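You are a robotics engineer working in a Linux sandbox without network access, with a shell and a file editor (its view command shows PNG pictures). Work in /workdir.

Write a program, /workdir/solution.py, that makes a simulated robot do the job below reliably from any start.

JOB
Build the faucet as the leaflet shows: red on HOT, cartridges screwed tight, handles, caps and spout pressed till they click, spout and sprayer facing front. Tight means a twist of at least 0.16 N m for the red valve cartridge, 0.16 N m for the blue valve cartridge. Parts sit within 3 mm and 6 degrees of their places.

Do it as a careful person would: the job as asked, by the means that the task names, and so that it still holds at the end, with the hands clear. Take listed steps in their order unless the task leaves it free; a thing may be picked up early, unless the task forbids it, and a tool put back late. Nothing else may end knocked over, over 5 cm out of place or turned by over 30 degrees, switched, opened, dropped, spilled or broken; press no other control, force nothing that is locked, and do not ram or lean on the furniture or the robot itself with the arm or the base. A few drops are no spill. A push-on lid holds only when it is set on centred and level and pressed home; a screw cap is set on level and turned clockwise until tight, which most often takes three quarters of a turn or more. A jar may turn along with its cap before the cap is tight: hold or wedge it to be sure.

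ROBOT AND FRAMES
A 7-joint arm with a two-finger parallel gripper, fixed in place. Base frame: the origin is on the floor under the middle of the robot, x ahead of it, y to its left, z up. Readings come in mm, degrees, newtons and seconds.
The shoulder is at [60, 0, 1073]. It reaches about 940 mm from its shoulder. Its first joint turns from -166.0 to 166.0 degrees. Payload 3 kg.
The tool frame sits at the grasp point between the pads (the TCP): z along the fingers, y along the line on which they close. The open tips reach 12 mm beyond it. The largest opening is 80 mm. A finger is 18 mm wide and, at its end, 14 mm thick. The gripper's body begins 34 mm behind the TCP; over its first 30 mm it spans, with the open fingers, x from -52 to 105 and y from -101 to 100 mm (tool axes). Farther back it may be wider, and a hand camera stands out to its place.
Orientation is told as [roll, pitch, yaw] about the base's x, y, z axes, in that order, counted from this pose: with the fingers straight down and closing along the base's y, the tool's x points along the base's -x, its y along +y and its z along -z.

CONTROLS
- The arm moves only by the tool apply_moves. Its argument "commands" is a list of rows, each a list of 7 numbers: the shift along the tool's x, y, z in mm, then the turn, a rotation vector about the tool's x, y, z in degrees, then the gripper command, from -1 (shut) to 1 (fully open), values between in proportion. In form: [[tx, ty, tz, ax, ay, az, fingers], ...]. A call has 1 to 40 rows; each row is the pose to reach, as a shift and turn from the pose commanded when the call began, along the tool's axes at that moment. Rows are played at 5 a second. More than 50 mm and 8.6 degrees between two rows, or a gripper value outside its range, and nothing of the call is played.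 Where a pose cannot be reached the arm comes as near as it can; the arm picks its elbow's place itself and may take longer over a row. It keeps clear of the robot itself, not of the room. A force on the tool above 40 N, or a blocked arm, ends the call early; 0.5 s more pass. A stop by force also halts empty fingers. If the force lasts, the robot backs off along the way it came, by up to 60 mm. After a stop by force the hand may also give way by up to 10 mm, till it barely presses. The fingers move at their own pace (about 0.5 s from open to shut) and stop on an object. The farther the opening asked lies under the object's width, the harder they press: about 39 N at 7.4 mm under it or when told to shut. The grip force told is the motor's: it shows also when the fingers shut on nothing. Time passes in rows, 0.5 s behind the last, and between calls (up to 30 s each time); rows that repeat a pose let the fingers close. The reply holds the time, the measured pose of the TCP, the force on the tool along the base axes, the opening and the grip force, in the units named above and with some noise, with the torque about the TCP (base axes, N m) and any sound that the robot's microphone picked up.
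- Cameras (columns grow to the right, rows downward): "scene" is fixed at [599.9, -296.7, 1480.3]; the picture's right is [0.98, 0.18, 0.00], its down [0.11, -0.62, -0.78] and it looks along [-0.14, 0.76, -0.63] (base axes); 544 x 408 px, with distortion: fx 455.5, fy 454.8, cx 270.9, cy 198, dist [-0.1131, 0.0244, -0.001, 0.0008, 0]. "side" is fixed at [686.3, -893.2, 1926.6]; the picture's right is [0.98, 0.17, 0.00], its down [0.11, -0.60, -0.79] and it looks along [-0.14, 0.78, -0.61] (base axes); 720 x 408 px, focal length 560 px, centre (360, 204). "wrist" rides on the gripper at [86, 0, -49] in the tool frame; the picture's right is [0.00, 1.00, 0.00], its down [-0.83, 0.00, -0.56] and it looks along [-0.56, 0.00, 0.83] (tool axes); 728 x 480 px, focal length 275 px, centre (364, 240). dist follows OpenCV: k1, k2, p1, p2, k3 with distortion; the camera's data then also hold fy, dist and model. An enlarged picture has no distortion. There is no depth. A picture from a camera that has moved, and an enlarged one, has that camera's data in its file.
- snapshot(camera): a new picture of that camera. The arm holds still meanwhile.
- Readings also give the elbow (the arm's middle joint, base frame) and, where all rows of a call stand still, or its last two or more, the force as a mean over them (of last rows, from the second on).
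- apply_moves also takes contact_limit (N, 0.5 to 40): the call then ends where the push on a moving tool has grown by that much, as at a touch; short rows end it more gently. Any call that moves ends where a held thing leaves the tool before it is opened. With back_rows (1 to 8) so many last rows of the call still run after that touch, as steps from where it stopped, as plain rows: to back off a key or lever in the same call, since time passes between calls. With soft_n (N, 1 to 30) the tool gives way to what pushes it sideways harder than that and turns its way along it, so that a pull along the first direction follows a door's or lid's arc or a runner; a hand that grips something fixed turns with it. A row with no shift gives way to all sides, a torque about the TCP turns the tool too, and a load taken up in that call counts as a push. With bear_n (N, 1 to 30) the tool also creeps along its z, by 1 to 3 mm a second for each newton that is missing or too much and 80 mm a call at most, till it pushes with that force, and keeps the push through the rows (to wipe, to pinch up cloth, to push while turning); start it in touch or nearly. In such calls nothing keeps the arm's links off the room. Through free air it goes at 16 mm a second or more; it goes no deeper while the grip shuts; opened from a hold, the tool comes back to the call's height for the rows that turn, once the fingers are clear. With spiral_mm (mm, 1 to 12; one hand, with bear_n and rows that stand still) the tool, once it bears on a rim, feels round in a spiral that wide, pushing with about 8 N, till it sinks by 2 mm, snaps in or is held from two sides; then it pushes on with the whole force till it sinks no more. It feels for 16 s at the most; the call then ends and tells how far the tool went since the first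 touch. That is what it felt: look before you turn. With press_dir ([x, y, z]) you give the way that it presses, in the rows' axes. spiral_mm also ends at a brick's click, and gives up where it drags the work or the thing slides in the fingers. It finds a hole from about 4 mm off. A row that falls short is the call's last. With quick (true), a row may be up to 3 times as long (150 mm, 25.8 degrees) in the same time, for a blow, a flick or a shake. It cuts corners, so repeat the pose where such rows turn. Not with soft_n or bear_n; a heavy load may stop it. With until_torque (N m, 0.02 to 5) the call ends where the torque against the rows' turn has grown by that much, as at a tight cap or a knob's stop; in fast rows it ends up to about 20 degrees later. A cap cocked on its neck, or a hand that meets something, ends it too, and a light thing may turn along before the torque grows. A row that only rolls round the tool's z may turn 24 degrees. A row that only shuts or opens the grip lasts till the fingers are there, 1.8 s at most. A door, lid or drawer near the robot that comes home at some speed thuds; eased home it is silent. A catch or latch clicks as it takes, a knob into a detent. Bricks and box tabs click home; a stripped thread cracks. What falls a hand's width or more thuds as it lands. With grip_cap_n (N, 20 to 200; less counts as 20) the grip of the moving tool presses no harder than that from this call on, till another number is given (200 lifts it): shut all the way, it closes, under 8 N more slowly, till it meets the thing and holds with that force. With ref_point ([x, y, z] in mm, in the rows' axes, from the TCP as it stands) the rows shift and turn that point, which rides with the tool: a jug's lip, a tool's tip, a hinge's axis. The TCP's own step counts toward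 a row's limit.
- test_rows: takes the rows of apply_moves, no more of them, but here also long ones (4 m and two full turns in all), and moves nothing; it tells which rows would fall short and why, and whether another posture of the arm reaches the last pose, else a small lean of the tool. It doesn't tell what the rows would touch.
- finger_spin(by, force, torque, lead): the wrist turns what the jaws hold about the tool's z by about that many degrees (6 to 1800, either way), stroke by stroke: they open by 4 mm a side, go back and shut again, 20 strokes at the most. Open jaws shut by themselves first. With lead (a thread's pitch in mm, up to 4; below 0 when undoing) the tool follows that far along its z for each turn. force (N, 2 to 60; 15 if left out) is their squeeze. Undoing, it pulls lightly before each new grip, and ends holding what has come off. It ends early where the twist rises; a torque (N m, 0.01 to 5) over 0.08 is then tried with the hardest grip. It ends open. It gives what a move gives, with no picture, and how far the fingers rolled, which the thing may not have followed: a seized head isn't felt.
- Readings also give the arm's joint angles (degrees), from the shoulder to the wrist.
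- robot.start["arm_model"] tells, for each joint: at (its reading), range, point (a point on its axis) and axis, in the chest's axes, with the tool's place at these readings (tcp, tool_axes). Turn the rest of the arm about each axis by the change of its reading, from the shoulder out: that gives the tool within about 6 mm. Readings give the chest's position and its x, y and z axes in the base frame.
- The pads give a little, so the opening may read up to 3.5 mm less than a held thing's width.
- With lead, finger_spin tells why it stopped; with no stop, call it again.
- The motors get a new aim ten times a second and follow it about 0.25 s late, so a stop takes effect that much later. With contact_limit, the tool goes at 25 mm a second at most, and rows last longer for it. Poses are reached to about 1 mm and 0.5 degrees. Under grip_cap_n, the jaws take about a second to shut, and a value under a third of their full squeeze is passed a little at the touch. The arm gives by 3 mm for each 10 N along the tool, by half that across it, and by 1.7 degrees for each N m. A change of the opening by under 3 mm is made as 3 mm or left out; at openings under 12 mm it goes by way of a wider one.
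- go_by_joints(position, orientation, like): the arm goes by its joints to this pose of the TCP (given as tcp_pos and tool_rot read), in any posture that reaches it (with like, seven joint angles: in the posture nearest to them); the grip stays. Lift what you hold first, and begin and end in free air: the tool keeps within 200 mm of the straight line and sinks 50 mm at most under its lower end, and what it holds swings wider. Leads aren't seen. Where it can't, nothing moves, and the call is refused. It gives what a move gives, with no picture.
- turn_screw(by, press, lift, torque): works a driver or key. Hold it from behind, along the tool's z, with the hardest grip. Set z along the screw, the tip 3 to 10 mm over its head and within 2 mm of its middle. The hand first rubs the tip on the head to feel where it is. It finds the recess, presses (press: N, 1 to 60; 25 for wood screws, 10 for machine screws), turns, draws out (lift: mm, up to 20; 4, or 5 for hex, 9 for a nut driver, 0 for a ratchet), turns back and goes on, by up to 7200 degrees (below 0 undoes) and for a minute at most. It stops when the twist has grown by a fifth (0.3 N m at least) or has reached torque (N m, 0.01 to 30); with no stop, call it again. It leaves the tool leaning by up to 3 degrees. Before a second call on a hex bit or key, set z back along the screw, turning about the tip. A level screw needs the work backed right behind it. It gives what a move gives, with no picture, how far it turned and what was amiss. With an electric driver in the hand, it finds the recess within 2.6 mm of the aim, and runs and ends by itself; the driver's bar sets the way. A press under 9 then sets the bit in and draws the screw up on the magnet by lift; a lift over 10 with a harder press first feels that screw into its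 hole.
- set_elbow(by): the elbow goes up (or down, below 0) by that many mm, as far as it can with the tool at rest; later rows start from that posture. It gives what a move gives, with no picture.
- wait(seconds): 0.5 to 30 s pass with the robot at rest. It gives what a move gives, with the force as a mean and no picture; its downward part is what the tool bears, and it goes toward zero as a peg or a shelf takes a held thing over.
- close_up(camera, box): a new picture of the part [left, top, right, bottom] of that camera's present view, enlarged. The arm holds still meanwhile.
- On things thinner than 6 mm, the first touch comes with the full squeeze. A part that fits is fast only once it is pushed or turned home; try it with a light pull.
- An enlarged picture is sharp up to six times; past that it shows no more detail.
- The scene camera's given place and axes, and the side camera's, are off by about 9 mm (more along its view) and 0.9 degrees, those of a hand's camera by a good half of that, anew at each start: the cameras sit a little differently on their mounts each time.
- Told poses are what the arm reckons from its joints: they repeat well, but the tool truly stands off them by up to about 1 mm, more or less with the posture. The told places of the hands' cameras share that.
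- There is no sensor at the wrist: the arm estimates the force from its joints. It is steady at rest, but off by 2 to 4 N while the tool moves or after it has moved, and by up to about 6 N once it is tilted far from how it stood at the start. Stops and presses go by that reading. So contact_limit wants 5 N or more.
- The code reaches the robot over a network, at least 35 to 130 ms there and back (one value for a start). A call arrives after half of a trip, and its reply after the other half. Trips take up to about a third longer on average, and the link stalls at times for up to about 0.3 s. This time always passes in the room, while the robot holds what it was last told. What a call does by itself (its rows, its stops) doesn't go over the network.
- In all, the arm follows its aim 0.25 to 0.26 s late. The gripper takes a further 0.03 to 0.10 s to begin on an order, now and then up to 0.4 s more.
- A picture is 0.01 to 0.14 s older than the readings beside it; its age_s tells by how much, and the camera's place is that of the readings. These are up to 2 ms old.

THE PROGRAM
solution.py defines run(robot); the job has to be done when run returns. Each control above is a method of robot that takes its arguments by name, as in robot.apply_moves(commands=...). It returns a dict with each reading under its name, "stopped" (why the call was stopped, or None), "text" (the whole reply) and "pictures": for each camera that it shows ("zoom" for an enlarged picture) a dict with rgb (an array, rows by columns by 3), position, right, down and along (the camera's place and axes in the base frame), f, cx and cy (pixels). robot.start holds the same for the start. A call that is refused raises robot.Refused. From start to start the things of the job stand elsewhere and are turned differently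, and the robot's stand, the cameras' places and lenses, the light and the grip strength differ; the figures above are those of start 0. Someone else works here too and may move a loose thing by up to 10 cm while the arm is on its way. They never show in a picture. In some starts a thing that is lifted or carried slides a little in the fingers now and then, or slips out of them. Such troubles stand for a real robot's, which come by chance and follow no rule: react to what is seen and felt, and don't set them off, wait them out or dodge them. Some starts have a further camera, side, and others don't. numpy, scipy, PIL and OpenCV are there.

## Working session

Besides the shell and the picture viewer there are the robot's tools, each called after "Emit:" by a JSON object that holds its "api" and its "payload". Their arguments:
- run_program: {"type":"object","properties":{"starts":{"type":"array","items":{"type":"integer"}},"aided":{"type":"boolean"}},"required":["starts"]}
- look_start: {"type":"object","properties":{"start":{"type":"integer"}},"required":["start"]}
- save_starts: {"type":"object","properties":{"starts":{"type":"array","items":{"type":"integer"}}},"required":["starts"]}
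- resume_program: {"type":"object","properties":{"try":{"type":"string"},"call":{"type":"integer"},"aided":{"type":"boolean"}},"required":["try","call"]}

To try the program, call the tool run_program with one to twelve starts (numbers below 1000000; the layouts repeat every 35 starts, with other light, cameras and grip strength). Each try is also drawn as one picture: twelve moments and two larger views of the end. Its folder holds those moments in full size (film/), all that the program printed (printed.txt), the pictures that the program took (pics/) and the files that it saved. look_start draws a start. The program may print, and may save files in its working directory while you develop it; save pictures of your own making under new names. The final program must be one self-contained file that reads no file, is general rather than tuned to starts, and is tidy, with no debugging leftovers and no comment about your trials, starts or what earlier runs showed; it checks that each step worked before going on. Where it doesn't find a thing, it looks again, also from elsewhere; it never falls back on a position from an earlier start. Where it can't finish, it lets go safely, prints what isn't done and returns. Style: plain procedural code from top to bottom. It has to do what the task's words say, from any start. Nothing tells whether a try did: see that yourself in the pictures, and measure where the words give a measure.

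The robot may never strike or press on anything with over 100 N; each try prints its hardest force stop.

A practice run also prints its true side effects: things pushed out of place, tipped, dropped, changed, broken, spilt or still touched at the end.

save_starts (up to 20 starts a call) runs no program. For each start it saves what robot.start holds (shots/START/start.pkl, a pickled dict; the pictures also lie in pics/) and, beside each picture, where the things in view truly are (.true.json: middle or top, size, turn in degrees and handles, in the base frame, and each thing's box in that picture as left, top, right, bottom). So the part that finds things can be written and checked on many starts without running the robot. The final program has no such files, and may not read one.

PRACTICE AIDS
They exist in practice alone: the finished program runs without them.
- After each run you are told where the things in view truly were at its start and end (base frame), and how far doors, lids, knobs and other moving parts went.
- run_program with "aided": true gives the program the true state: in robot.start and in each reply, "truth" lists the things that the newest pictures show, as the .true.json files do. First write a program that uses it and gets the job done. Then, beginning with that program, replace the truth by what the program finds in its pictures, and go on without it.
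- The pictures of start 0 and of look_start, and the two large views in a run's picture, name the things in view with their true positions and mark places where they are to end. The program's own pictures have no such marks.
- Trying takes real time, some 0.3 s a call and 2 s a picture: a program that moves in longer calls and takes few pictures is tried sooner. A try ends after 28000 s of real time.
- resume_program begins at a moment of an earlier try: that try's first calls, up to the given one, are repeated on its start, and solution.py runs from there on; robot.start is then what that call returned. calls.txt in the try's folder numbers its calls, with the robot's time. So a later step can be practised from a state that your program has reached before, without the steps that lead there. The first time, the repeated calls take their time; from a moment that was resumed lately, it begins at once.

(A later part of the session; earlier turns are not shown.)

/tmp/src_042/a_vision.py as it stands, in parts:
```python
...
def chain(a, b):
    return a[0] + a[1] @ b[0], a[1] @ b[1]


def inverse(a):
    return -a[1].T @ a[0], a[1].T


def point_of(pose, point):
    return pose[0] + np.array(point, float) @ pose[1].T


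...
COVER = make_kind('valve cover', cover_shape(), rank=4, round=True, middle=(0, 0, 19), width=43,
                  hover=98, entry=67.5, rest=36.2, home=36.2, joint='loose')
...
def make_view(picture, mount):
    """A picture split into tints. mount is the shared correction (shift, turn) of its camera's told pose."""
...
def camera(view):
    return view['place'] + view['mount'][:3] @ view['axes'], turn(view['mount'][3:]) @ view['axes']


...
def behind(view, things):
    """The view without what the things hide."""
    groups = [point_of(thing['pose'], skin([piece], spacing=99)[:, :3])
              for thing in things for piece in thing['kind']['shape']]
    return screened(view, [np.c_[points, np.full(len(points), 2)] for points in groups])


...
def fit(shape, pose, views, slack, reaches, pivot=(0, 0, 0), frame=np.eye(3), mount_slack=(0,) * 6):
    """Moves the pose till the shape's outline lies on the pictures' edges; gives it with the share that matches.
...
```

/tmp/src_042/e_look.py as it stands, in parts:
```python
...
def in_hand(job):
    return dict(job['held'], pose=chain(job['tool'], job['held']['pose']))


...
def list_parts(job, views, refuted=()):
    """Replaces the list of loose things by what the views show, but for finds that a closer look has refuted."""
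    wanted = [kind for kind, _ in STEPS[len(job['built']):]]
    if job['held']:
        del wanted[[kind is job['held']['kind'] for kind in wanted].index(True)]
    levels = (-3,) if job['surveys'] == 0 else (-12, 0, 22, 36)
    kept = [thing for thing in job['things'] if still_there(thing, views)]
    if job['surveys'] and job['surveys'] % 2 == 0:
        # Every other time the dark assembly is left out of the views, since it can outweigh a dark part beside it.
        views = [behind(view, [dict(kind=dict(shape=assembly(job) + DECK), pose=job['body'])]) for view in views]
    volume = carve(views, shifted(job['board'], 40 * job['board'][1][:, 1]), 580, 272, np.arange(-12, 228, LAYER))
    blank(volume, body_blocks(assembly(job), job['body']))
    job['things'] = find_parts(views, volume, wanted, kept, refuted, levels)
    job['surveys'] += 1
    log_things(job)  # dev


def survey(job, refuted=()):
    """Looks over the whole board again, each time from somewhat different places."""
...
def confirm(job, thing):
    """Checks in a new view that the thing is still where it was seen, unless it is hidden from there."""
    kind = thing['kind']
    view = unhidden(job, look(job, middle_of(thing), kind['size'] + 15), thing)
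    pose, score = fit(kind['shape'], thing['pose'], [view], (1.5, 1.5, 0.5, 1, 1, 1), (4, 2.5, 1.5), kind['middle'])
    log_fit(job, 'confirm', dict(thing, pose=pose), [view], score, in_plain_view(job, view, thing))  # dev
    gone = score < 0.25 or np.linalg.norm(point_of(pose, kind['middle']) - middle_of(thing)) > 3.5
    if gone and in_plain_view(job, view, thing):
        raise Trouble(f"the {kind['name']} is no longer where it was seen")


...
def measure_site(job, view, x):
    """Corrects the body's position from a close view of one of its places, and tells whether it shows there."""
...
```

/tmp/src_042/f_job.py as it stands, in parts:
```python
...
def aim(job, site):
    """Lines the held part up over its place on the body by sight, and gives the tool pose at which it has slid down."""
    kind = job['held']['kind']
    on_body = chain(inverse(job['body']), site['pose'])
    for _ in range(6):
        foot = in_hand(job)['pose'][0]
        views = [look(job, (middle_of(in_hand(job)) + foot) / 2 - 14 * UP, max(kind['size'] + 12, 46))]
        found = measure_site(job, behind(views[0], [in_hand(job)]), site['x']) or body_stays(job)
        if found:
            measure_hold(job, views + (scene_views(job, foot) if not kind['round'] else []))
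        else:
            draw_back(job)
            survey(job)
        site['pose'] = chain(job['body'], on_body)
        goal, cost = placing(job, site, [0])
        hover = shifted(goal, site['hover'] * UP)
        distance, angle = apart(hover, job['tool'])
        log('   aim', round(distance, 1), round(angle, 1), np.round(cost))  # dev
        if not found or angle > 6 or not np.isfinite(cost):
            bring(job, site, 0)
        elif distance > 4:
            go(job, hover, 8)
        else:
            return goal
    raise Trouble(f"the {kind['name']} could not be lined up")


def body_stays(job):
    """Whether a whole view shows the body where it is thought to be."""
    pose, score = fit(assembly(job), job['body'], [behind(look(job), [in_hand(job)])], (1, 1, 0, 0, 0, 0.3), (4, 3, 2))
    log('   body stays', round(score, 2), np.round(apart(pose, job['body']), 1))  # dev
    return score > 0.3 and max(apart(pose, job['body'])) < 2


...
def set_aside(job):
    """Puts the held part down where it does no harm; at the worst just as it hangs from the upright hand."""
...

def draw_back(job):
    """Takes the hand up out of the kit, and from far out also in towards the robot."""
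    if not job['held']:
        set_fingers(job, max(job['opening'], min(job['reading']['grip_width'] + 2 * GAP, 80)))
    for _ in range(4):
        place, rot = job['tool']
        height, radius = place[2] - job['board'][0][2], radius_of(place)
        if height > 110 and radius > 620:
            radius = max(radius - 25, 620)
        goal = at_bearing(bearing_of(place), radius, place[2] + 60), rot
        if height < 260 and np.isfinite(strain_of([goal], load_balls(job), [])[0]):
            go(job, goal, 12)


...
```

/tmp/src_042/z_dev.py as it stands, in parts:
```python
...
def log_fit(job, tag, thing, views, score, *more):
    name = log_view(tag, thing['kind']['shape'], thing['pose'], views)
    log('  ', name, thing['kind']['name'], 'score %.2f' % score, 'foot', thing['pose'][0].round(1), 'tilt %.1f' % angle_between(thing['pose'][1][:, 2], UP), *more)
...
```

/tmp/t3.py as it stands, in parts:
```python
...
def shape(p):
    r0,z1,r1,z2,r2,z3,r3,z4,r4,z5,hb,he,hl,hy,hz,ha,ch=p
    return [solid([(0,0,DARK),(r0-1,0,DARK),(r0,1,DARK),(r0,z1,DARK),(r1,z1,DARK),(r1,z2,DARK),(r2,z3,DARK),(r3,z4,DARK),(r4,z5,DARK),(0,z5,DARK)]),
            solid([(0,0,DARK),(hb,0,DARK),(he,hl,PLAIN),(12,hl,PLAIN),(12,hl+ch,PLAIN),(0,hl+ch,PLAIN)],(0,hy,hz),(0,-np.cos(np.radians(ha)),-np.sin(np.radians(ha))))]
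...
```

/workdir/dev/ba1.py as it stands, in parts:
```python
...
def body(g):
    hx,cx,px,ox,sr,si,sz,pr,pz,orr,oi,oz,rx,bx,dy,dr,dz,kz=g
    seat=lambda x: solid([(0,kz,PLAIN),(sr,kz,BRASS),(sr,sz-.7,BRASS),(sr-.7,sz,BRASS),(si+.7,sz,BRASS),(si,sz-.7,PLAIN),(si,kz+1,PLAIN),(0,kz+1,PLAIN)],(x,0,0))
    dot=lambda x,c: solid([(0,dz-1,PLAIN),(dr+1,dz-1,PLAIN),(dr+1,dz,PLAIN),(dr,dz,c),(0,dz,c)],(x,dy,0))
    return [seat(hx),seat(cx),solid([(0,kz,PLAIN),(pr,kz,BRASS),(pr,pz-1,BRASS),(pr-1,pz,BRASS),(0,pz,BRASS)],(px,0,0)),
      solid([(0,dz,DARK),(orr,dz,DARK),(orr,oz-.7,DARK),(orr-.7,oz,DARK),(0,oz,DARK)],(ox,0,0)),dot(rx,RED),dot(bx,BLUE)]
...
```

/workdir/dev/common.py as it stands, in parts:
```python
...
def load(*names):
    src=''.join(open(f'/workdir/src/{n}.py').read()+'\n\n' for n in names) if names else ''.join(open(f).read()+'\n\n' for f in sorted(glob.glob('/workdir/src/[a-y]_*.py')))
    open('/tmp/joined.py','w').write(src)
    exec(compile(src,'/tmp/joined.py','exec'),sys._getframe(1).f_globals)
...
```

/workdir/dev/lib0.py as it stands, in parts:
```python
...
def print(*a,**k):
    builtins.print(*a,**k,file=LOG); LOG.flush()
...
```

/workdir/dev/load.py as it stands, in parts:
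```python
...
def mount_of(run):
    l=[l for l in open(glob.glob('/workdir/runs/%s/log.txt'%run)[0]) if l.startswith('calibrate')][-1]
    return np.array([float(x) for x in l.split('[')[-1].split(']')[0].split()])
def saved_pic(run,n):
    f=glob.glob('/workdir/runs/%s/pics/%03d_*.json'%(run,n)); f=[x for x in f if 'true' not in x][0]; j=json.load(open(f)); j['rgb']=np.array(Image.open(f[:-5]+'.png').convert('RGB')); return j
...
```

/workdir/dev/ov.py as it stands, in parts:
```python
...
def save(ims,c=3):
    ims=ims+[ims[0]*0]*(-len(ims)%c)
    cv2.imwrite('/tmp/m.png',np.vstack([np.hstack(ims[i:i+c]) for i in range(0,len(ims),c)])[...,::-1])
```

Emit:
{"api": "resume_program", "payload": {"try": "046_start115", "call": 303}}

```text
start 115: the program ran to its end; ended at 692 s after 23 calls; force stops 0; side effects: wj tap ring is still touched; picture: runs/048_start115/film.png
truly, at the start (base frame, mm): faucet body middle [550.0, 568.0, 792.0], turned 136.0 degrees; valve cover middle [333.0, 707.0, 770.0], turned 118.0 degrees; valve cover middle [785.0, 283.0, 770.0], turned 91.0 degrees; spout collar middle [466.0, 330.0, 756.0], turned -62.0 degrees; side sprayer middle [786.0, 383.0, 808.0], turned 98.0 degrees; red valve cartridge middle [370.0, 779.0, 778.0], turned -44.0 degrees; red ringed handle middle [261.0, 628.0, 771.0], turned -6.0 degrees; red index cap middle [343.0, 577.0, 759.0], turned -44.0 degrees; blue valve cartridge middle [717.0, 447.0, 778.0], turned -44.0 degrees; blue ringed handle middle [592.0, 339.0, 771.0], turned -44.0 degrees; blue index cap middle [516.0, 411.0, 759.0], turned -44.0 degrees; gooseneck spout middle [276.0, 841.0, 860.0], turned -44.0 degrees
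truly, at the end (base frame, mm): faucet body middle [549.0, 567.0, 792.0], turned 136.0 degrees; valve cover middle [503.0, 612.0, 806.0], turned 88.0 degrees; valve cover middle [647.0, 475.0, 806.0], turned 31.0 degrees; spout collar middle [517.0, 379.0, 807.0], turned -66.0 degrees; side sprayer middle [786.0, 383.0, 808.0], turned 98.0 degrees; red ringed handle middle [647.0, 474.0, 844.0], turned -41.0 degrees; red index cap middle [647.0, 474.0, 863.0], turned -70.0 degrees; blue ringed handle middle [502.0, 612.0, 844.0], turned -24.0 degrees; blue index cap middle [502.0, 612.0, 863.0], turned -33.0 degrees; gooseneck spout middle [276.0, 841.0, 860.0], turned -44.0 degrees; gray kit board middle [488.0, 556.0, 763.0], turned -44.0 degrees; faucet leaflet middle [751.0, 755.0, 873.0], turned -55.0 degrees
start 637.0 40.3 25.2 [465.9, 329.5, 816.9]
still 648.7 40.3 24.6 [465.9, 329.5, 817.0]
still 660.4 40.3 24.8 [465.9, 329.5, 817.0]
moved 663.3 40.3 25.3 [518.0, 380.1, 816.9]
leaned 665.8 40.3 24.6 [518.1, 379.9, 817.3]
[-0.1, 26.2, -135.9]
leaned still 677.4 40.3 25.3 [518.1, 379.9, 817.3]
leaned still 689.3 40.3 24.4 [518.1, 379.9, 817.3]
back 691.8 40.3 25.0 [518.5, 379.9, 817.2]
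```

```bash
cd /workdir && cp /tmp/solution_final_042.py solution.py; python3 - <<'E'
import glob
from PIL import Image
fs=sorted(glob.glob('/workdir/runs/048_start115/pics/*_zoom.png'))[-8:]
S=Image.new('RGB',(1440,480))
for i,f in enumerate(fs):
    im=Image.open(f).convert('RGB'); im.thumbnail((360,240)); S.paste(im,(i%4*360,i//4*240))
S.save('/tmp/a.png'); print(fs)
E
```

```text
['/workdir/runs/048_start115/pics/342_zoom.png', '/workdir/runs/048_start115/pics/345_zoom.png', '/workdir/runs/048_start115/pics/348_zoom.png', '/workdir/runs/048_start115/pics/351_zoom.png', '/workdir/runs/048_start115/pics/354_zoom.png', '/workdir/runs/048_start115/pics/358_zoom.png', '/workdir/runs/048_start115/pics/361_zoom.png', '/workdir/runs/048_start115/pics/364_zoom.png']
```

View /tmp/a.png

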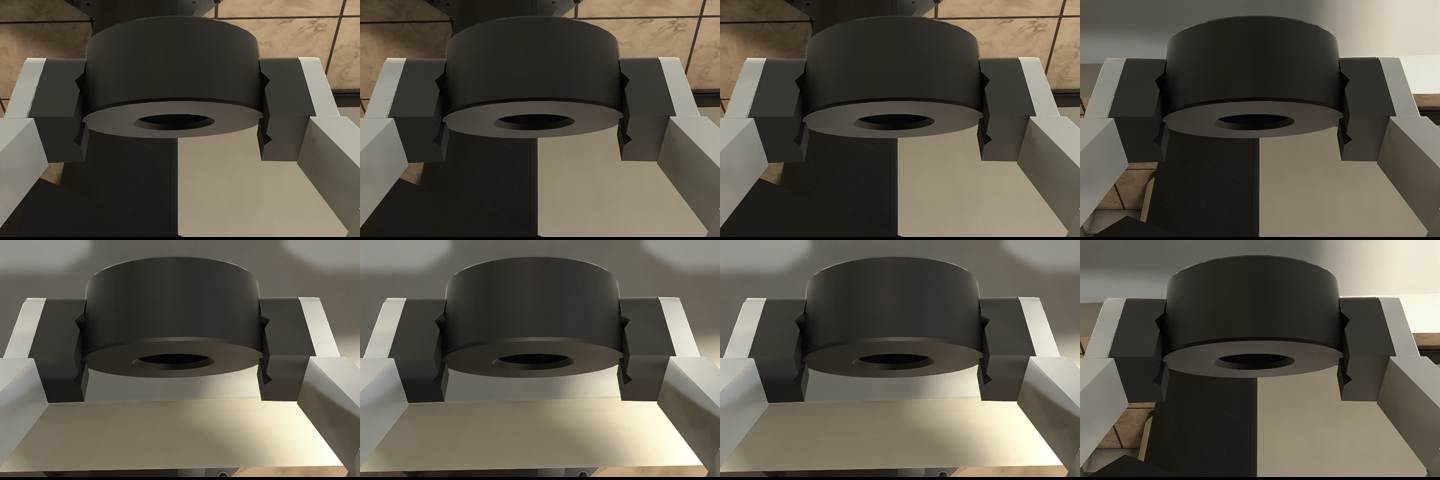

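```bash
cd /workdir && cat dev/load.py; grep "^calibrate" runs/046_start111/log.txt runs/046_start127/log.txt; sed -n '/^def make_view/,/^def camera/p;/^def fit(/,/^def [a-z]/p' src/a_vision.py; grep -n "glossy" src/*.py; cat runs/042_start111/pics/184_zoom.json | head -c 700; grep -m3 "inspect.jpg valve cover" runs/046_start111/log.txt
```

```text
import glob, pickle, sys, os
src=''.join(open(f).read()+'\n\n' for f in sorted(glob.glob('/workdir/src/[a-f]_*.py')))
def log(*a): print(*a)
exec(src)
KINDS={k['name']:k for k,_ in STEPS}
def state(run,n):
    s=pickle.load(open(glob.glob('/workdir/runs/%s/state%03d.pkl'%(run,n))[0],'rb'))
    job=dict(body=s['body'],board=s['board'],rear=s['rear'],built=STEPS[:s['built']],held=None,things=[dict(t,kind=KINDS[t['kind']]) for t in s['things']])
    return job,job['things'][s['index']],s['x']
def show(p):
    if 'grasp' not in p: return 'none'
    g=p['grasp']['pose']
    return 'cost %.0f w%d grip %s lean-in-part %.0f '%(p['cost'],p['grasp']['width'],g[0].round(1),angle_between(g[1][:,2],-UP))+(('swing %d'%p['angle']) if 'angle' in p else 'final' if p['site']['final'] else 'stage %s axis %s'%(p['site']['pose'][0].round(),p['site']['pose'][1][:,2].round(2)))
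import json,re
from PIL import Image
def mount_of(run):
    l=[l for l in open(glob.glob('/workdir/runs/%s/log.txt'%run)[0]) if l.startswith('calibrate')][-1]
    return np.array([float(x) for x in l.split('[')[-1].split(']')[0].split()])
def saved_pic(run,n):
    f=glob.glob('/workdir/runs/%s/pics/%03d_*.json'%(run,n)); f=[x for x in f if 'true' not in x][0]; j=json.load(open(f)); j['rgb']=np.array(Image.open(f[:-5]+'.png').convert('RGB')); return j
def saved_view(run,n,width=80):
    v=make_view(saved_pic(run,n),mount_of(run)); w=saved_pic(run,n)
    eye=(np.array([86.,0,-49]),np.array([[0,1,0],[-.83,0,-.56],[-.56,0,.83]]).T)
    return v
runs/046_start111/log.txt:calibrate [530.6 484.8 752.2] 0.7 [-3.71  0.92 -0.29 -0.39 -0.27  0.03]
runs/046_start127/log.txt:calibrate [ 697.4 -425.3  751.2] 0.68 [ 1.51 -4.09  3.44 -0.07  0.38  0.21]
def make_view(picture, mount):
    """A picture split into tints. mount is the shared correction (shift, turn) of its camera's told pose."""
    rgb = picture['rgb'].astype(np.float32)
    red, green, blue = np.log(rgb + 16).transpose(2, 0, 1)
    tints = np.dstack([-(red + green + blue) / 3, red - green, blue - red, green - blue])
    return dict(rgb=cv2.GaussianBlur(rgb, (0, 0), 0.6), tints=tints, blurred={}, clear=np.ones(red.shape, np.uint8),
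                mount=mount, place=np.array(picture['position'], float), f=picture['f'],
                axes=np.array([picture['right'], picture['down'], picture['along']], float),
                middle=np.array([picture['cx'], picture['cy']]))


def camera(view):
def fit(shape, pose, views, slack, reaches, pivot=(0, 0, 0), frame=np.eye(3), mount_slack=(0,) * 6):
    """Moves the pose till the shape's outline lies on the pictures' edges; gives it with the share that matches.

    slack is how unsure the pose is: three shifts and three turns about the pivot, along the frame's axes.
    With mount_slack the mount of the views' camera is fitted too.
    """
    slack = np.r_[slack, mount_slack] + 1e-9
    pivot = np.array(pivot, float)
    centre, rot, gone, score = point_of(pose, pivot), pose[1], np.zeros(12), 0
    for reach in reaches:
        rows = []
        for view in views:
            points, pixels, normals, scale, tint = outline(shape, (centre - rot @ pivot, rot), view)
            if len(points) < 8:
                continue
            shift, trust = find_edges(view, pixels, normals, tint, reach / np.median(scale))
            eye, axes = camera(view)
            seen = np.c_[normals, -(normals * (pixels - view['middle'])).sum(1) / view['f']]
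            push = seen @ axes
            rows.append(np.c_[push @ frame, np.radians(np.cross(points - centre, push) @ frame), -seen,
                              np.radians(np.cross((points - eye) @ axes.T, seen)), shift * scale, trust, scale])
        if not rows:
            return pose, 0
        rows = np.vstack(rows)
        slope, (miss, trust, scale) = rows[:, :12] * slack, rows[:, 12:].T
        step = np.zeros(12)
        for spread in (0.6, 0.6, 0.6, 0.3, 0.3, 0.3, 0.3):
            weight = 4 * trust / (1 + scale ** 2) / (1 + ((miss - slope @ step) / (reach * spread)) ** 2) ** 2
            step = np.linalg.solve((slope.T * weight) @ slope + np.eye(12), (slope.T * weight) @ miss - gone)
        score = np.mean(trust * (abs(miss - slope @ step) < np.hypot(0.5, 0.6 * scale)))
        gone, step = gone + step, step * slack
        centre, rot = centre + frame @ step[:3], turn(frame @ step[3:6]) @ rot
        views[0]['mount'] += step[6:]
    return (centre - rot @ pivot, rot), score
src/a_vision.py:361:    drop = np.where(view.get('glossy', False) & (tint[:, None] == DARK), np.maximum(drop, -0.8 * drop), drop)
src/e_look.py:273:    for slide, tilt, glossy in guesses:
src/e_look.py:276:            pose, score = fit(kind['shape'], guess, [dict(view, glossy=glossy) for view in views], slack, reaches,
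src/e_look.py:279:            score -= 0.1 * any((*slide, tilt, glossy)) + 0.1 * apart(pose, known)[1] / kind['size']
{"position": [301.1, 848.9, 874.6], "right": [0.7011, -0.7131, 0.0023], "down": [-0.6758, -0.6654, -0.3172], "along": [0.2277, 0.2208, -0.9483], "f": 506.9, "cx": 343.7, "cy": 38.8, "age_s": 0.043}   v021_inspect.jpg valve cover score 0.82 foot [296.3 843.8 752.3] tilt 0.0 [-0.  0.  1.]
   v026_inspect.jpg valve cover score 0.76 foot [296.5 844.  751.8] tilt 0.0 [-0.  0.  1.]
   v035_inspect.jpg valve cover score 0.81 foot [476.8 280.3 752.1] tilt 0.0 [-0. -0.  1.]
```

```bash
cd /workdir && cat > /tmp/t1.py <<'E'
exec(open('/workdir/dev/load.py').read())
m=mount_of('046_start111')
pose=(np.array([296.4,843.9,752.0]),np.eye(3))
for n in (180,184,217,250,283,312,315):
    v=make_view(saved_pic('042_start111',n),m.copy())
    out=[]
    for glossy in (False,True):
        p,s=fit(COVER['shape'],pose,[dict(v,glossy=glossy)],(1.5,1.5,0.5,1,1,1),(4,2.5,1.5),COVER['middle'])
        out.append('%.2f moved %.1f'%(s,np.linalg.norm(point_of(p,COVER['middle'])-point_of(pose,COVER['middle']))))
    print(n,out)
# places where nothing stands: the glossy score must stay low
rng=np.random.default_rng(0)
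for run,n in (('042_start111',411),('042_start115',202),('042_start116',236),('045_start131',307),('045_start125',366)):
    v=make_view(saved_pic(run,n),np.zeros(6)); eye,axes=camera(v); sc=[]
    for _ in range(12):
        px=np.array(v['clear'].shape[::-1])/2+rng.normal(0,25,2)
        d=np.r_[(px-v['middle'])/v['f'],1]@axes; pt=eye+d*(771-eye[2])/d[2]
        sc.append([fit(COVER['shape'],(pt-COVER['middle'],np.eye(3)),[dict(v,glossy=g)],(1.5,1.5,0.5,1,1,1),(4,2.5,1.5),COVER['middle'])[1] for g in (False,True)])
    print(run,n,np.max(sc,0).round(2))
E
python3 /tmp/t1.py; grep -h "no longer" -B1 runs/0[234]*/log.txt | grep confirm | awk '{for(i=1;i<=NF;i++) if($i=="score") print $(i-1),$(i+1)}' | sort | paste - - - - - - - - - -
```

```text
180 ['0.49 moved 0.5', '0.58 moved 0.3']
184 ['0.26 moved 0.6', '0.85 moved 0.5']
217 ['0.20 moved 2.5', '0.80 moved 0.3']
250 ['0.22 moved 0.3', '0.82 moved 0.3']
283 ['0.30 moved 0.7', '0.84 moved 0.5']
312 ['0.47 moved 0.5', '0.65 moved 0.4']
315 ['0.26 moved 2.4', '0.80 moved 0.4']
042_start111 411 [0.02 0.04]
042_start115 202 [0.04 0.07]
042_start116 236 [0.01 0.01]
045_start131 307 [0.01 0.01]
045_start125 366 [0.19 0.25]
cap 0.00	cap 0.00	cap 0.00	cap 0.00	cap 0.00	cap 0.00	cap 0.00	cartridge 0.01	cartridge 0.02	cartridge 0.06
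cartridge 0.07	cartridge 0.07	cartridge 0.09	cartridge 0.10	collar 0.00	collar 0.17	collar 0.20	collar 0.81	cover 0.00	cover 0.00
cover 0.00	cover 0.00	cover 0.01	cover 0.01	cover 0.02	cover 0.02	cover 0.02	cover 0.07	cover 0.23	handle 0.00
handle 0.00	handle 0.00	handle 0.00	handle 0.00	handle 0.01	handle 0.02	handle 0.02	handle 0.04	handle 0.05	handle 0.08
```

```bash
cd /workdir && python3 - <<'E'
def sub(f,a,b):
    s=open(f).read(); assert s.count(a)==1,(f,a,s.count(a)); open(f,'w').write(s.replace(a,b))
sub('src/e_look.py',"""    pose, score = fit(kind['shape'], thing['pose'], [view], (1.5, 1.5, 0.5, 1, 1, 1), (4, 2.5, 1.5), kind['middle'])
    log_fit(job, 'confirm'""","""    dull, gleaming = (fit(kind['shape'], thing['pose'], [dict(view, glossy=glossy)], (1.5, 1.5, 0.5, 1, 1, 1),
                          (4, 2.5, 1.5), kind['middle']) for glossy in (False, True))
    pose, score = gleaming if gleaming[1] > dull[1] + 0.25 else dull
    log_fit(job, 'confirm'""")
sub('src/f_job.py',"""    kind = job['held']['kind']
    on_body = chain(inverse(job['body']), site['pose'])
""","""    kind, surveys = job['held']['kind'], job['surveys']
    on_body = chain(inverse(job['body']), site['pose'])
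""")
sub('src/f_job.py',"""        found = measure_site(job, behind(views[0], [in_hand(job)]), site['x']) or body_stays(job)
""","""        # Where the part hides its place, a whole view or a fresh survey has to vouch for the body.
        found = (measure_site(job, behind(views[0], [in_hand(job)]), site['x'])
                 or job['surveys'] > surveys or body_stays(job))
""")
sub('src/f_job.py',"""def draw_back(job):
""","""def draw_back(job, steps=4):
""")
sub('src/f_job.py',"""    for _ in range(4):
        place, rot = job['tool']
""","""    for _ in range(steps):
        place, rot = job['tool']
""")
sub('src/f_job.py',"""    draw_back(job)
    if job['held']:
        set_aside(job)
        draw_back(job)
    survey(job)
""","""    if job['held']:
        draw_back(job, 1)
        set_aside(job)
    draw_back(job)
    survey(job)
""")
E
python3 dev/build.py; cat dev/s.py | head -30
```

```text
1884 lines
import sys,glob,re,os
# compact summary of runs
for a in sys.argv[1:]:
  for d in sorted(glob.glob('/workdir/runs/%s_start*'%a.zfill(3) if a.isdigit() else '/workdir/runs/'+a),key=lambda d:int(d.split('start')[1])):
    if not os.path.exists(d+'/log.txt'): print(d,'no log'); continue
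    L=open(d+'/log.txt').read().split('\n'); out=[]; step='init'; t=0; ev=[]
    def flush():
        if ev: out.append('  [%s] '%step+' | '.join(ev))
    for i,l in enumerate(L):
        s=l.strip()
        if s.startswith('====='): flush(); ev=[]; w=s.split(); step=' '.join(w[1:-1])+' L%d'%(i+1)
        elif s.startswith('.'):
            m=re.search(r' t ([\d.]+) ',s); t=m.group(1) if m else t
            for k in ('thud','crack','out of reach','blocked'):
                if k in s and not (k=='out of reach' and 'set_e' in s): ev.append(k.upper())
        elif s.startswith('TROUBLE'): ev.append('!! '+s[8:75])
        elif s.startswith(('SWING','room')): ev.append(s[:40])
        elif s.startswith('PLAN'):
            m=re.search(r'cost (\S+) .* lean (\d+) (\w+)',s)
            if float(m.group(1))>110 or m.group(3)!='final' or int(m.group(2))>25: ev.append('plan %s c%s lean%s %s'%(s.split(' cost')[0][5:],*m.groups()))
        elif s.startswith('hold moved'):
            a_,b_=map(float,re.findall(r'[\d.]+',s))
            if a_>3.5 or b_>4: ev.append('hold %.1f/%.1f'%(a_,b_))
        elif s.startswith('v') and ' score ' in s:
            sc=float(re.search(r'score (\S+)',s).group(1)); tl=float(re.search(r'tilt (\S+)',s).group(1))
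            if sc<0.42 or ('inspect' in s and tl>6): ev.append('%s %.2f t%.0f'%(s.split('.')[0],sc,tl))
        elif s.startswith('sunk'):
            if float(s.split()[2])>2.5: ev.append(s[:4]+s[7:].replace(' of ','/'))
        elif s.startswith('borne') and float(s.split()[2])>2.5: ev.append(s)
        elif s.startswith('body ') and 'stays' not in s and not step=='init': ev.append('SURVEY')
```

Emit:
{"api": "run_program", "payload": {"starts": [150,185,220,146,162,132,133,134,135,136,137,138]}}

```text
start 150: the program ran to its end; ended at 894 s after 457 calls; force stops 0; side effects: none; picture: runs/049_start150/film.png
truly, at the start (base frame, mm): faucet body middle [550.0, 568.0, 792.0], turned 136.0 degrees; valve cover middle [333.0, 707.0, 770.0], turned 118.0 degrees; valve cover middle [785.0, 283.0, 770.0], turned 91.0 degrees; spout collar middle [466.0, 330.0, 756.0], turned -62.0 degrees; side sprayer middle [786.0, 383.0, 808.0], turned 98.0 degrees; red valve cartridge middle [370.0, 779.0, 778.0], turned -44.0 degrees; red ringed handle middle [261.0, 628.0, 771.0], turned -6.0 degrees; red index cap middle [343.0, 577.0, 759.0], turned -44.0 degrees; blue valve cartridge middle [717.0, 447.0, 778.0], turned -44.0 degrees; blue ringed handle middle [592.0, 339.0, 771.0], turned -44.0 degrees; blue index cap middle [516.0, 411.0, 759.0], turned -44.0 degrees; gooseneck spout middle [276.0, 841.0, 860.0], turned -44.0 degrees; gray kit board middle [488.0, 556.0, 763.0], turned -44.0 degrees
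truly, at the end (base frame, mm): faucet body middle [550.0, 567.0, 792.0], turned 136.0 degrees; valve cover middle [502.0, 612.0, 806.0], turned 92.0 degrees; valve cover middle [647.0, 474.0, 806.0], turned 31.0 degrees; spout collar middle [575.0, 543.0, 797.0], turned -44.0 degrees; side sprayer middle [454.0, 670.0, 830.0], turned 136.0 degrees; red valve cartridge middle [647.0, 474.0, 815.0], turned -55.0 degrees; red ringed handle middle [647.0, 474.0, 844.0], turned -41.0 degrees; red index cap middle [647.0, 474.0, 863.0], turned -69.0 degrees; blue valve cartridge middle [502.0, 612.0, 815.0], turned 67.0 degrees; blue ringed handle middle [502.0, 612.0, 844.0], turned -24.0 degrees; blue index cap middle [502.0, 612.0, 863.0], turned -44.0 degrees; gooseneck spout middle [614.0, 584.0, 916.0], turned 136.0 degrees; gray kit board middle [488.0, 556.0, 763.0], turned -44.0 degrees

start 185: the program ran to its end; ended at 977 s after 468 calls; force stops 0; side effects: none; picture: runs/049_start185/film.png
truly, at the start (base frame, mm): faucet body middle [550.0, 568.0, 792.0], turned 136.0 degrees; valve cover middle [333.0, 707.0, 770.0], turned 118.0 degrees; valve cover middle [785.0, 283.0, 770.0], turned 91.0 degrees; spout collar middle [466.0, 330.0, 756.0], turned -62.0 degrees; side sprayer middle [786.0, 383.0, 808.0], turned 98.0 degrees; red valve cartridge middle [370.0, 779.0, 778.0], turned -44.0 degrees; red ringed handle middle [261.0, 628.0, 771.0], turned -6.0 degrees; red index cap middle [343.0, 577.0, 759.0], turned -44.0 degrees; blue valve cartridge middle [717.0, 447.0, 778.0], turned -44.0 degrees; blue ringed handle middle [592.0, 339.0, 771.0], turned -44.0 degrees; blue index cap middle [516.0, 411.0, 759.0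], turned -44.0 degrees; gooseneck spout middle [276.0, 841.0, 860.0], turned -44.0 degrees; gray kit board middle [488.0, 556.0, 763.0], turned -44.0 degrees
truly, at the end (base frame, mm): faucet body middle [549.0, 567.0, 792.0], turned 136.0 degrees; valve cover middle [503.0, 612.0, 806.0], turned 87.0 degrees; valve cover middle [647.0, 474.0, 806.0], turned 31.0 degrees; spout collar middle [575.0, 544.0, 797.0], turned 178.0 degrees; side sprayer middle [454.0, 669.0, 830.0], turned 135.0 degrees; red valve cartridge middle [647.0, 474.0, 815.0], turned -51.0 degrees; red ringed handle middle [647.0, 474.0, 845.0], turned -41.0 degrees; red index cap middle [647.0, 474.0, 863.0], turned -58.0 degrees; blue valve cartridge middle [502.0, 612.0, 815.0], turned 71.0 degrees; blue ringed handle middle [502.0, 612.0, 845.0], turned -25.0 degrees; blue index cap middle [502.0, 612.0, 863.0], turned -33.0 degrees; gooseneck spout middle [614.0, 583.0, 916.0], turned 135.0 degrees; gray kit board middle [488.0, 556.0, 763.0], turned -44.0 degrees

start 220: the program ran to its end; ended at 890 s after 456 calls; force stops 0; side effects: none; picture: runs/049_start220/film.png
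truly, at the start (base frame, mm): faucet body middle [550.0, 568.0, 792.0], turned 136.0 degrees; valve cover middle [333.0, 707.0, 770.0], turned 118.0 degrees; valve cover middle [785.0, 283.0, 770.0], turned 91.0 degrees; spout collar middle [466.0, 330.0, 756.0], turned -62.0 degrees; side sprayer middle [786.0, 383.0, 808.0], turned 98.0 degrees; red valve cartridge middle [370.0, 779.0, 778.0], turned -44.0 degrees; red ringed handle middle [261.0, 628.0, 771.0], turned -6.0 degrees; red index cap middle [343.0, 577.0, 759.0], turned -44.0 degrees; blue valve cartridge middle [717.0, 447.0, 778.0], turned -44.0 degrees; blue ringed handle middle [592.0, 339.0, 771.0], turned -44.0 degrees; blue index cap middle [516.0, 411.0, 759.0], turned -44.0 degrees; gooseneck spout middle [276.0, 841.0, 860.0], turned -44.0 degrees
truly, at the end (base frame, mm): faucet body middle [549.0, 567.0, 792.0], turned 136.0 degrees; valve cover middle [502.0, 611.0, 806.0], turned 92.0 degrees; valve cover middle [646.0, 475.0, 806.0], turned 31.0 degrees; spout collar middle [574.0, 543.0, 797.0], turned 179.0 degrees; side sprayer middle [453.0, 669.0, 830.0], turned 135.0 degrees; red valve cartridge middle [647.0, 474.0, 815.0], turned -55.0 degrees; red ringed handle middle [647.0, 474.0, 844.0], turned -42.0 degrees; red index cap middle [647.0, 474.0, 863.0], turned -95.0 degrees; blue valve cartridge middle [502.0, 612.0, 815.0], turned 67.0 degrees; blue ringed handle middle [502.0, 612.0, 844.0], turned -24.0 degrees; blue index cap middle [502.0, 612.0, 863.0], turned -13.0 degrees; gooseneck spout middle [614.0, 583.0, 916.0], turned 135.0 degrees; gray kit board middle [488.0, 556.0, 763.0], turned -44.0 degrees

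start 146: the program ran to its end; ended at 172 s after 97 calls; force stops 0; side effects: none; picture: runs/049_start146/film.png
truly, at the start (base frame, mm): faucet body middle [531.0, 484.0, 792.0], turned -45.0 degrees; valve cover middle [297.0, 843.0, 770.0], turned 98.0 degrees; valve cover middle [477.0, 280.0, 770.0], turned -157.0 degrees; spout collar middle [247.0, 463.0, 757.0], turned 84.0 degrees; side sprayer middle [808.0, 281.0, 808.0], turned -45.0 degrees; red valve cartridge middle [387.0, 659.0, 767.0], turned -112.0 degrees; red ringed handle middle [283.0, 555.0, 771.0], turned -45.0 degrees; red index cap middle [321.0, 522.0, 759.0], turned 142.0 degrees; blue valve cartridge middle [729.0, 343.0, 778.0], turned -45.0 degrees; blue ringed handle middle [607.0, 251.0, 771.0], turned 160.0 degrees; blue index cap middle [527.0, 311.0, 759.0], turned -45.0 degrees; gooseneck spout middle [296.0, 745.0, 860.0], turned -45.0 degrees
truly, at the end (base frame, mm): faucet body middle [531.0, 484.0, 792.0], turned -45.0 degrees; valve cover middle [297.0, 843.0, 770.0], turned 98.0 degrees; valve cover middle [477.0, 280.0, 770.0], turned -157.0 degrees; spout collar middle [247.0, 463.0, 757.0], turned 84.0 degrees; side sprayer middle [808.0, 281.0, 808.0], turned -45.0 degrees; red valve cartridge middle [387.0, 659.0, 767.0], turned -112.0 degrees; red ringed handle middle [283.0, 555.0, 771.0], turned -45.0 degrees; red index cap middle [321.0, 522.0, 759.0], turned 142.0 degrees; blue valve cartridge middle [729.0, 343.0, 778.0], turned -45.0 degrees; blue ringed handle middle [607.0, 251.0, 771.0], turned 160.0 degrees; blue index cap middle [527.0, 311.0, 759.0], turned -45.0 degrees; gooseneck spout middle [296.0, 745.0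, 860.0], turned -45.0 degrees
Stopped: the arm fell short. Not done: red cartridge, blue cartridge, valve cover, valve cover, red handle, blue handle, red cap, blue cap, spout collar, spout, sprayer

start 162: the program ran to its end; ended at 846 s after 408 calls; force stops 0; side effects: none; picture: runs/049_start162/film.png
truly, at the start (base frame, mm): faucet body middle [697.0, -426.0, 792.0], turned 43.0 degrees; valve cover middle [654.0, -75.0, 765.0], turned -71.0 degrees; valve cover middle [293.0, -430.0, 765.0], turned 46.0 degrees; spout collar middle [539.0, -285.0, 761.0], turned 40.0 degrees; side sprayer middle [403.0, -688.0, 808.0], turned -13.0 degrees; red valve cartridge middle [829.0, -267.0, 778.0], turned -135.0 degrees; red ringed handle middle [702.0, -134.0, 771.0], turned -38.0 degrees; red index cap middle [660.0, -192.0, 759.0], turned -142.0 degrees; blue valve cartridge middle [487.0, -605.0, 778.0], turned -135.0 degrees; blue ringed handle middle [364.0, -467.0, 771.0], turned -67.0 degrees; blue index cap middle [457.0, -403.0, 759.0], turned -135.0 degrees; gooseneck spout middle [893.0, -175.0, 860.0], turned -136.0 degrees; gray kit board middle [602.0, -379.0, 763.0], turned -135.0 degrees
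truly, at the end (base frame, mm): faucet body middle [697.0, -425.0, 792.0], turned 43.0 degrees; valve cover middle [744.0, -382.0, 806.0], turned 51.0 degrees; valve cover middle [598.0, -516.0, 806.0], turned -33.0 degrees; spout collar middle [670.0, -449.0, 797.0], turned 72.0 degrees; side sprayer middle [805.0, -336.0, 830.0], turned 40.0 degrees; red valve cartridge middle [597.0, -517.0, 815.0], turned 170.0 degrees; red ringed handle middle [597.0, -517.0, 844.0], turned -69.0 degrees; red index cap middle [597.0, -517.0, 863.0], turned -164.0 degrees; blue valve cartridge middle [744.0, -381.0, 815.0], turned -80.0 degrees; blue ringed handle middle [744.0, -381.0, 844.0], turned 82.0 degrees; blue index cap middle [744.0, -381.0, 863.0], turned -120.0 degrees; gooseneck spout middle [709.0, -491.0, 916.0], turned 42.0 degrees; gray kit board middle [602.0, -379.0, 763.0], turned -135.0 degrees

start 132: the program ran to its end; ended at 1139 s after 583 calls; force stops 0; side effects: none; picture: runs/049_start132/film.png
truly, at the start (base frame, mm): faucet body middle [594.0, -116.0, 792.0], turned 88.0 degrees; valve cover middle [457.0, 190.0, 770.0], turned -11.0 degrees; valve cover middle [601.0, -462.0, 770.0], turned -80.0 degrees; spout collar middle [428.0, -104.0, 761.0], turned 106.0 degrees; side sprayer middle [667.0, -457.0, 808.0], turned -92.0 degrees; red valve cartridge middle [675.0, 123.0, 778.0], turned -92.0 degrees; red ringed handle middle [510.0, 114.0, 771.0], turned -92.0 degrees; red index cap middle [512.0, 32.0, 759.0], turned -95.0 degrees; blue valve cartridge middle [658.0, -357.0, 778.0], turned -92.0 degrees; blue ringed handle middle [494.0, -336.0, 771.0], turned -92.0 degrees; blue index cap middle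 [501.0, -260.0, 759.0], turned 137.0 degrees; gooseneck spout middle [659.0, 234.0, 860.0], turned -92.0 degrees
truly, at the end (base frame, mm): faucet body middle [593.0, -116.0, 792.0], turned 88.0 degrees; valve cover middle [595.0, -52.0, 806.0], turned -25.0 degrees; valve cover middle [589.0, -251.0, 806.0], turned -30.0 degrees; spout collar middle [592.0, -152.0, 797.0], turned 101.0 degrees; side sprayer middle [604.0, 23.0, 830.0], turned 88.0 degrees; red valve cartridge middle [589.0, -251.0, 815.0], turned 173.0 degrees; red ringed handle middle [589.0, -251.0, 844.0], turned -117.0 degrees; red index cap middle [589.0, -251.0, 863.0], turned -108.0 degrees; blue valve cartridge middle [595.0, -51.0, 815.0], turned -58.0 degrees; blue ringed handle middle [595.0, -51.0, 845.0], turned -65.0 degrees; blue index cap middle [595.0, -51.0, 863.0], turned 131.0 degrees; gooseneck spout middle [649.0, -152.0, 916.0], turned 89.0 degrees; gray kit board middle [587.0, -114.0, 763.0], turned -92.0 degrees

start 133: the program ran to its end; ended at 768 s after 396 calls; force stops 0; side effects: none; picture: runs/049_start133/film.png
truly, at the start (base frame, mm): faucet body middle [382.0, 555.0, 792.0], turned -45.0 degrees; valve cover middle [244.0, 516.0, 770.0], turned 146.0 degrees; valve cover middle [508.0, 362.0, 770.0], turned -52.0 degrees; spout collar middle [443.0, 668.0, 761.0], turned 135.0 degrees; side sprayer middle [660.0, 353.0, 808.0], turned -45.0 degrees; red valve cartridge middle [239.0, 752.0, 778.0], turned -45.0 degrees; red ringed handle middle [134.0, 624.0, 771.0], turned -45.0 degrees; red index cap middle [189.0, 544.0, 759.0], turned 56.0 degrees; blue valve cartridge middle [580.0, 414.0, 778.0], turned -45.0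 degrees; blue ringed handle middle [454.0, 308.0, 771.0], turned -45.0 degrees; blue index cap middle [396.0, 348.0, 759.0], turned 50.0 degrees; gooseneck spout middle [146.0, 815.0, 860.0], turned -45.0 degrees; gray kit board middle [353.0, 526.0, 763.0], turned -45.0 degrees
truly, at the end (base frame, mm): faucet body middle [381.0, 554.0, 792.0], turned -45.0 degrees; valve cover middle [285.0, 649.0, 806.0], turned 131.0 degrees; valve cover middle [427.0, 508.0, 806.0], turned -82.0 degrees; spout collar middle [357.0, 579.0, 797.0], turned 167.0 degrees; side sprayer middle [475.0, 450.0, 830.0], turned -44.0 degrees; red valve cartridge middle [285.0, 649.0, 815.0], turned -80.0 degrees; red ringed handle middle [285.0, 649.0, 844.0], turned -53.0 degrees; red index cap middle [285.0, 649.0, 863.0], turned 50.0 degrees; blue valve cartridge middle [427.0, 508.0, 815.0], turned 15.0 degrees; blue ringed handle middle [427.0, 508.0, 844.0], turned -30.0 degrees; blue index cap middle [427.0, 508.0, 863.0], turned 62.0 degrees; gooseneck spout middle [316.0, 539.0, 916.0], turned -45.0 degrees; gray kit board middle [354.0, 526.0, 763.0], turned -45.0 degrees

start 134: the program ran to its end; ended at 882 s after 458 calls; force stops 0; side effects: none; picture: runs/049_start134/film.png
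truly, at the start (base frame, mm): faucet body middle [413.0, 465.0, 792.0], turned 145.0 degrees; valve cover middle [186.0, 397.0, 770.0], turned 153.0 degrees; valve cover middle [251.0, 361.0, 770.0], turned -11.0 degrees; spout collar middle [339.0, 349.0, 761.0], turned -133.0 degrees; side sprayer middle [651.0, 260.0, 808.0], turned -45.0 degrees; red valve cartridge middle [234.0, 664.0, 778.0], turned -45.0 degrees; red ringed handle middle [128.0, 537.0, 771.0], turned -45.0 degrees; red index cap middle [154.0, 486.0, 759.0], turned 35.0 degrees; blue valve cartridge middle [572.0, 323.0, 778.0], turned -45.0 degrees; blue ringed handle middle [430.0, 227.0, 771.0], turned -17.0 degrees; blue index cap middle [370.0, 292.0, 759.0], turned -45.0 degrees; gooseneck spout middle [142.0, 728.0, 860.0], turned -46.0 degrees; gray kit board middle [346.0, 437.0, 763.0], turned -45.0 degrees
truly, at the end (base frame, mm): faucet body middle [413.0, 465.0, 792.0], turned 145.0 degrees; valve cover middle [359.0, 502.0, 806.0], turned 143.0 degrees; valve cover middle [523.0, 387.0, 806.0], turned -7.0 degrees; spout collar middle [442.0, 444.0, 797.0], turned 179.0 degrees; side sprayer middle [303.0, 552.0, 830.0], turned 144.0 degrees; red valve cartridge middle [523.0, 387.0, 815.0], turned -110.0 degrees; red ringed handle middle [523.0, 387.0, 844.0], turned -86.0 degrees; red index cap middle [523.0, 387.0, 863.0], turned -5.0 degrees; blue valve cartridge middle [360.0, 502.0, 815.0], turned 25.0 degrees; blue ringed handle middle [360.0, 502.0, 845.0], turned 14.0 degrees; blue index cap middle [360.0, 502.0, 863.0], turned -17.0 degrees; gooseneck spout middle [474.0, 491.0, 916.0], turned 145.0 degrees; gray kit board middle [347.0, 437.0, 763.0], turned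 -45.0 degrees

start 135: the program ran to its end; ended at 828 s after 413 calls; force stops 0; side effects: none; picture: runs/049_start135/film.png
truly, at the start (base frame, mm): faucet body middle [402.0, 479.0, 792.0], turned -45.0 degrees; valve cover middle [162.0, 833.0, 770.0], turned 87.0 degrees; valve cover middle [759.0, 285.0, 770.0], turned -45.0 degrees; spout collar middle [555.0, 187.0, 761.0], turned -124.0 degrees; side sprayer middle [679.0, 276.0, 808.0], turned -45.0 degrees; red valve cartridge middle [260.0, 677.0, 778.0], turned -45.0 degrees; red ringed handle middle [154.0, 549.0, 771.0], turned -45.0 degrees; red index cap middle [228.0, 475.0, 759.0], turned -45.0 degrees; blue valve cartridge middle [600.0, 338.0, 778.0], turned -45.0 degrees; blue ringed handle middle [473.0, 232.0, 771.0], turned -45.0 degrees; blue index cap middle [426.0, 270.0, 759.0], turned 136.0 degrees; gooseneck spout middle [167.0, 740.0, 860.0], turned -45.0 degrees; gray kit board middle [373.0, 451.0, 763.0], turned -45.0 degrees
truly, at the end (base frame, mm): faucet body middle [401.0, 478.0, 792.0], turned -45.0 degrees; valve cover middle [306.0, 574.0, 806.0], turned 62.0 degrees; valve cover middle [447.0, 433.0, 806.0], turned -9.0 degrees; spout collar middle [377.0, 503.0, 797.0], turned -49.0 degrees; side sprayer middle [495.0, 374.0, 830.0], turned -44.0 degrees; red valve cartridge middle [306.0, 574.0, 815.0], turned -95.0 degrees; red ringed handle middle [306.0, 574.0, 844.0], turned -60.0 degrees; red index cap middle [306.0, 574.0, 863.0], turned -35.0 degrees; blue valve cartridge middle [447.0, 432.0, 815.0], turned 19.0 degrees; blue ringed handle middle [447.0, 432.0, 845.0], turned -25.0 degrees; blue index cap middle [447.0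, 432.0, 863.0], turned 146.0 degrees; gooseneck spout middle [336.0, 463.0, 916.0], turned -45.0 degrees; gray kit board middle [374.0, 451.0, 763.0], turned -45.0 degrees

start 136: the program ran to its end; ended at 999 s after 468 calls; force stops 0; side effects: none; picture: runs/049_start136/film.png
truly, at the start (base frame, mm): faucet body middle [413.0, 470.0, 792.0], turned -47.0 degrees; valve cover middle [121.0, 752.0, 770.0], turned 30.0 degrees; valve cover middle [692.0, 159.0, 770.0], turned 147.0 degrees; spout collar middle [567.0, 265.0, 761.0], turned 159.0 degrees; side sprayer middle [683.0, 257.0, 808.0], turned -47.0 degrees; red valve cartridge middle [278.0, 673.0, 778.0], turned -47.0 degrees; red ringed handle middle [176.0, 531.0, 771.0], turned 165.0 degrees; red index cap middle [240.0, 473.0, 759.0], turned -47.0 degrees; blue valve cartridge middle [606.0, 322.0, 778.0], turned -47.0 degrees; blue ringed handle middle [475.0, 197.0, 771.0], turned 58.0 degrees; blue index cap middle [404.0, 297.0, 759.0], turned -47.0 degrees; gooseneck spout middle [188.0, 740.0, 860.0], turned -47.0 degrees; gray kit board middle [384.0, 443.0, 763.0], turned -47.0 degrees
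truly, at the end (base frame, mm): faucet body middle [413.0, 470.0, 792.0], turned -47.0 degrees; valve cover middle [321.0, 569.0, 806.0], turned 105.0 degrees; valve cover middle [457.0, 422.0, 806.0], turned -98.0 degrees; spout collar middle [389.0, 495.0, 797.0], turned -106.0 degrees; side sprayer middle [503.0, 363.0, 830.0], turned -46.0 degrees; red valve cartridge middle [321.0, 569.0, 815.0], turned 98.0 degrees; red ringed handle middle [321.0, 569.0, 844.0], turned 155.0 degrees; red index cap middle [321.0, 569.0, 863.0], turned -37.0 degrees; blue valve cartridge middle [457.0, 423.0, 815.0], turned 6.0 degrees; blue ringed handle middle [457.0, 423.0, 844.0], turned 78.0 degrees; blue index cap middle [457.0, 423.0, 863.0], turned -42.0 degrees; gooseneck spout middle [348.0, 457.0, 916.0], turned -47.0 degrees; gray kit board middle [384.0, 443.0, 763.0], turned -47.0 degrees

start 137: the program ran to its end; ended at 904 s after 452 calls; force stops 0; side effects: none; picture: runs/049_start137/film.png
truly, at the start (base frame, mm): faucet body middle [540.0, 478.0, 792.0], turned -46.0 degrees; valve cover middle [530.0, 663.0, 770.0], turned 47.0 degrees; valve cover middle [895.0, 188.0, 761.0], turned -124.0 degrees; spout collar middle [423.0, 293.0, 758.0], turned 174.0 degrees; side sprayer middle [815.0, 272.0, 808.0], turned -46.0 degrees; red valve cartridge middle [400.0, 677.0, 778.0], turned -46.0 degrees; red ringed handle middle [293.0, 551.0, 771.0], turned -46.0 degrees; red index cap middle [367.0, 476.0, 759.0], turned -46.0 degrees; blue valve cartridge middle [737.0, 335.0, 778.0], turned -46.0 degrees; blue ringed handle middle [608.0, 230.0, 771.0], turned -46.0 degrees; blue index cap middle [535.0, 305.0, 759.0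], turned -46.0 degrees; gooseneck spout middle [308.0, 742.0, 860.0], turned -46.0 degrees
truly, at the end (base frame, mm): faucet body middle [540.0, 478.0, 792.0], turned -45.0 degrees; valve cover middle [445.0, 575.0, 806.0], turned 42.0 degrees; valve cover middle [585.0, 431.0, 806.0], turned -78.0 degrees; spout collar middle [515.0, 502.0, 797.0], turned 111.0 degrees; side sprayer middle [632.0, 373.0, 830.0], turned -46.0 degrees; red valve cartridge middle [445.0, 574.0, 815.0], turned -93.0 degrees; red ringed handle middle [445.0, 574.0, 844.0], turned -56.0 degrees; red index cap middle [445.0, 574.0, 863.0], turned -45.0 degrees; blue valve cartridge middle [585.0, 431.0, 815.0], turned 59.0 degrees; blue ringed handle middle [585.0, 431.0, 844.0], turned -31.0 degrees; blue index cap middle [585.0, 431.0, 863.0], turned -41.0 degrees; gooseneck spout middle [475.0, 463.0, 916.0], turned -45.0 degrees; gray kit board middle [512.0, 450.0, 763.0], turned -46.0 degrees

start 138: the program ran to its end; ended at 768 s after 378 calls; force stops 0; side effects: none; picture: runs/049_start138/film.png
truly, at the start (base frame, mm): faucet body middle [591.0, 523.0, 792.0], turned -42.0 degrees; valve cover middle [204.0, 753.0, 770.0], turned 103.0 degrees; valve cover middle [729.0, 195.0, 770.0], turned -142.0 degrees; spout collar middle [514.0, 351.0, 761.0], turned -159.0 degrees; side sprayer middle [819.0, 305.0, 808.0], turned -43.0 degrees; red valve cartridge middle [388.0, 693.0, 778.0], turned -43.0 degrees; red ringed handle middle [286.0, 562.0, 771.0], turned -43.0 degrees; red index cap middle [311.0, 518.0, 759.0], turned -130.0 degrees; blue valve cartridge middle [738.0, 364.0, 778.0], turned -43.0 degrees; blue ringed handle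 middle [602.0, 247.0, 771.0], turned -135.0 degrees; blue index cap middle [559.0, 290.0, 759.0], turned -55.0 degrees; gooseneck spout middle [293.0, 753.0, 860.0], turned -43.0 degrees
truly, at the end (base frame, mm): faucet body middle [590.0, 522.0, 792.0], turned -42.0 degrees; valve cover middle [491.0, 613.0, 806.0], turned 38.0 degrees; valve cover middle [638.0, 480.0, 806.0], turned -137.0 degrees; spout collar middle [564.0, 546.0, 797.0], turned 155.0 degrees; side sprayer middle [689.0, 422.0, 830.0], turned -42.0 degrees; red valve cartridge middle [490.0, 613.0, 815.0], turned -98.0 degrees; red ringed handle middle [490.0, 613.0, 844.0], turned -58.0 degrees; red index cap middle [490.0, 613.0, 863.0], turned -140.0 degrees; blue valve cartridge middle [639.0, 479.0, 815.0], turned 56.0 degrees; blue ringed handle middle [639.0, 479.0, 844.0], turned -120.0 degrees; blue index cap middle [639.0, 479.0, 863.0], turned -43.0 degrees; gooseneck spout middle [527.0, 503.0, 916.0], turned -41.0 degrees; gray kit board middle [508.0, 470.0, 763.0], turned -43.0 degrees
```

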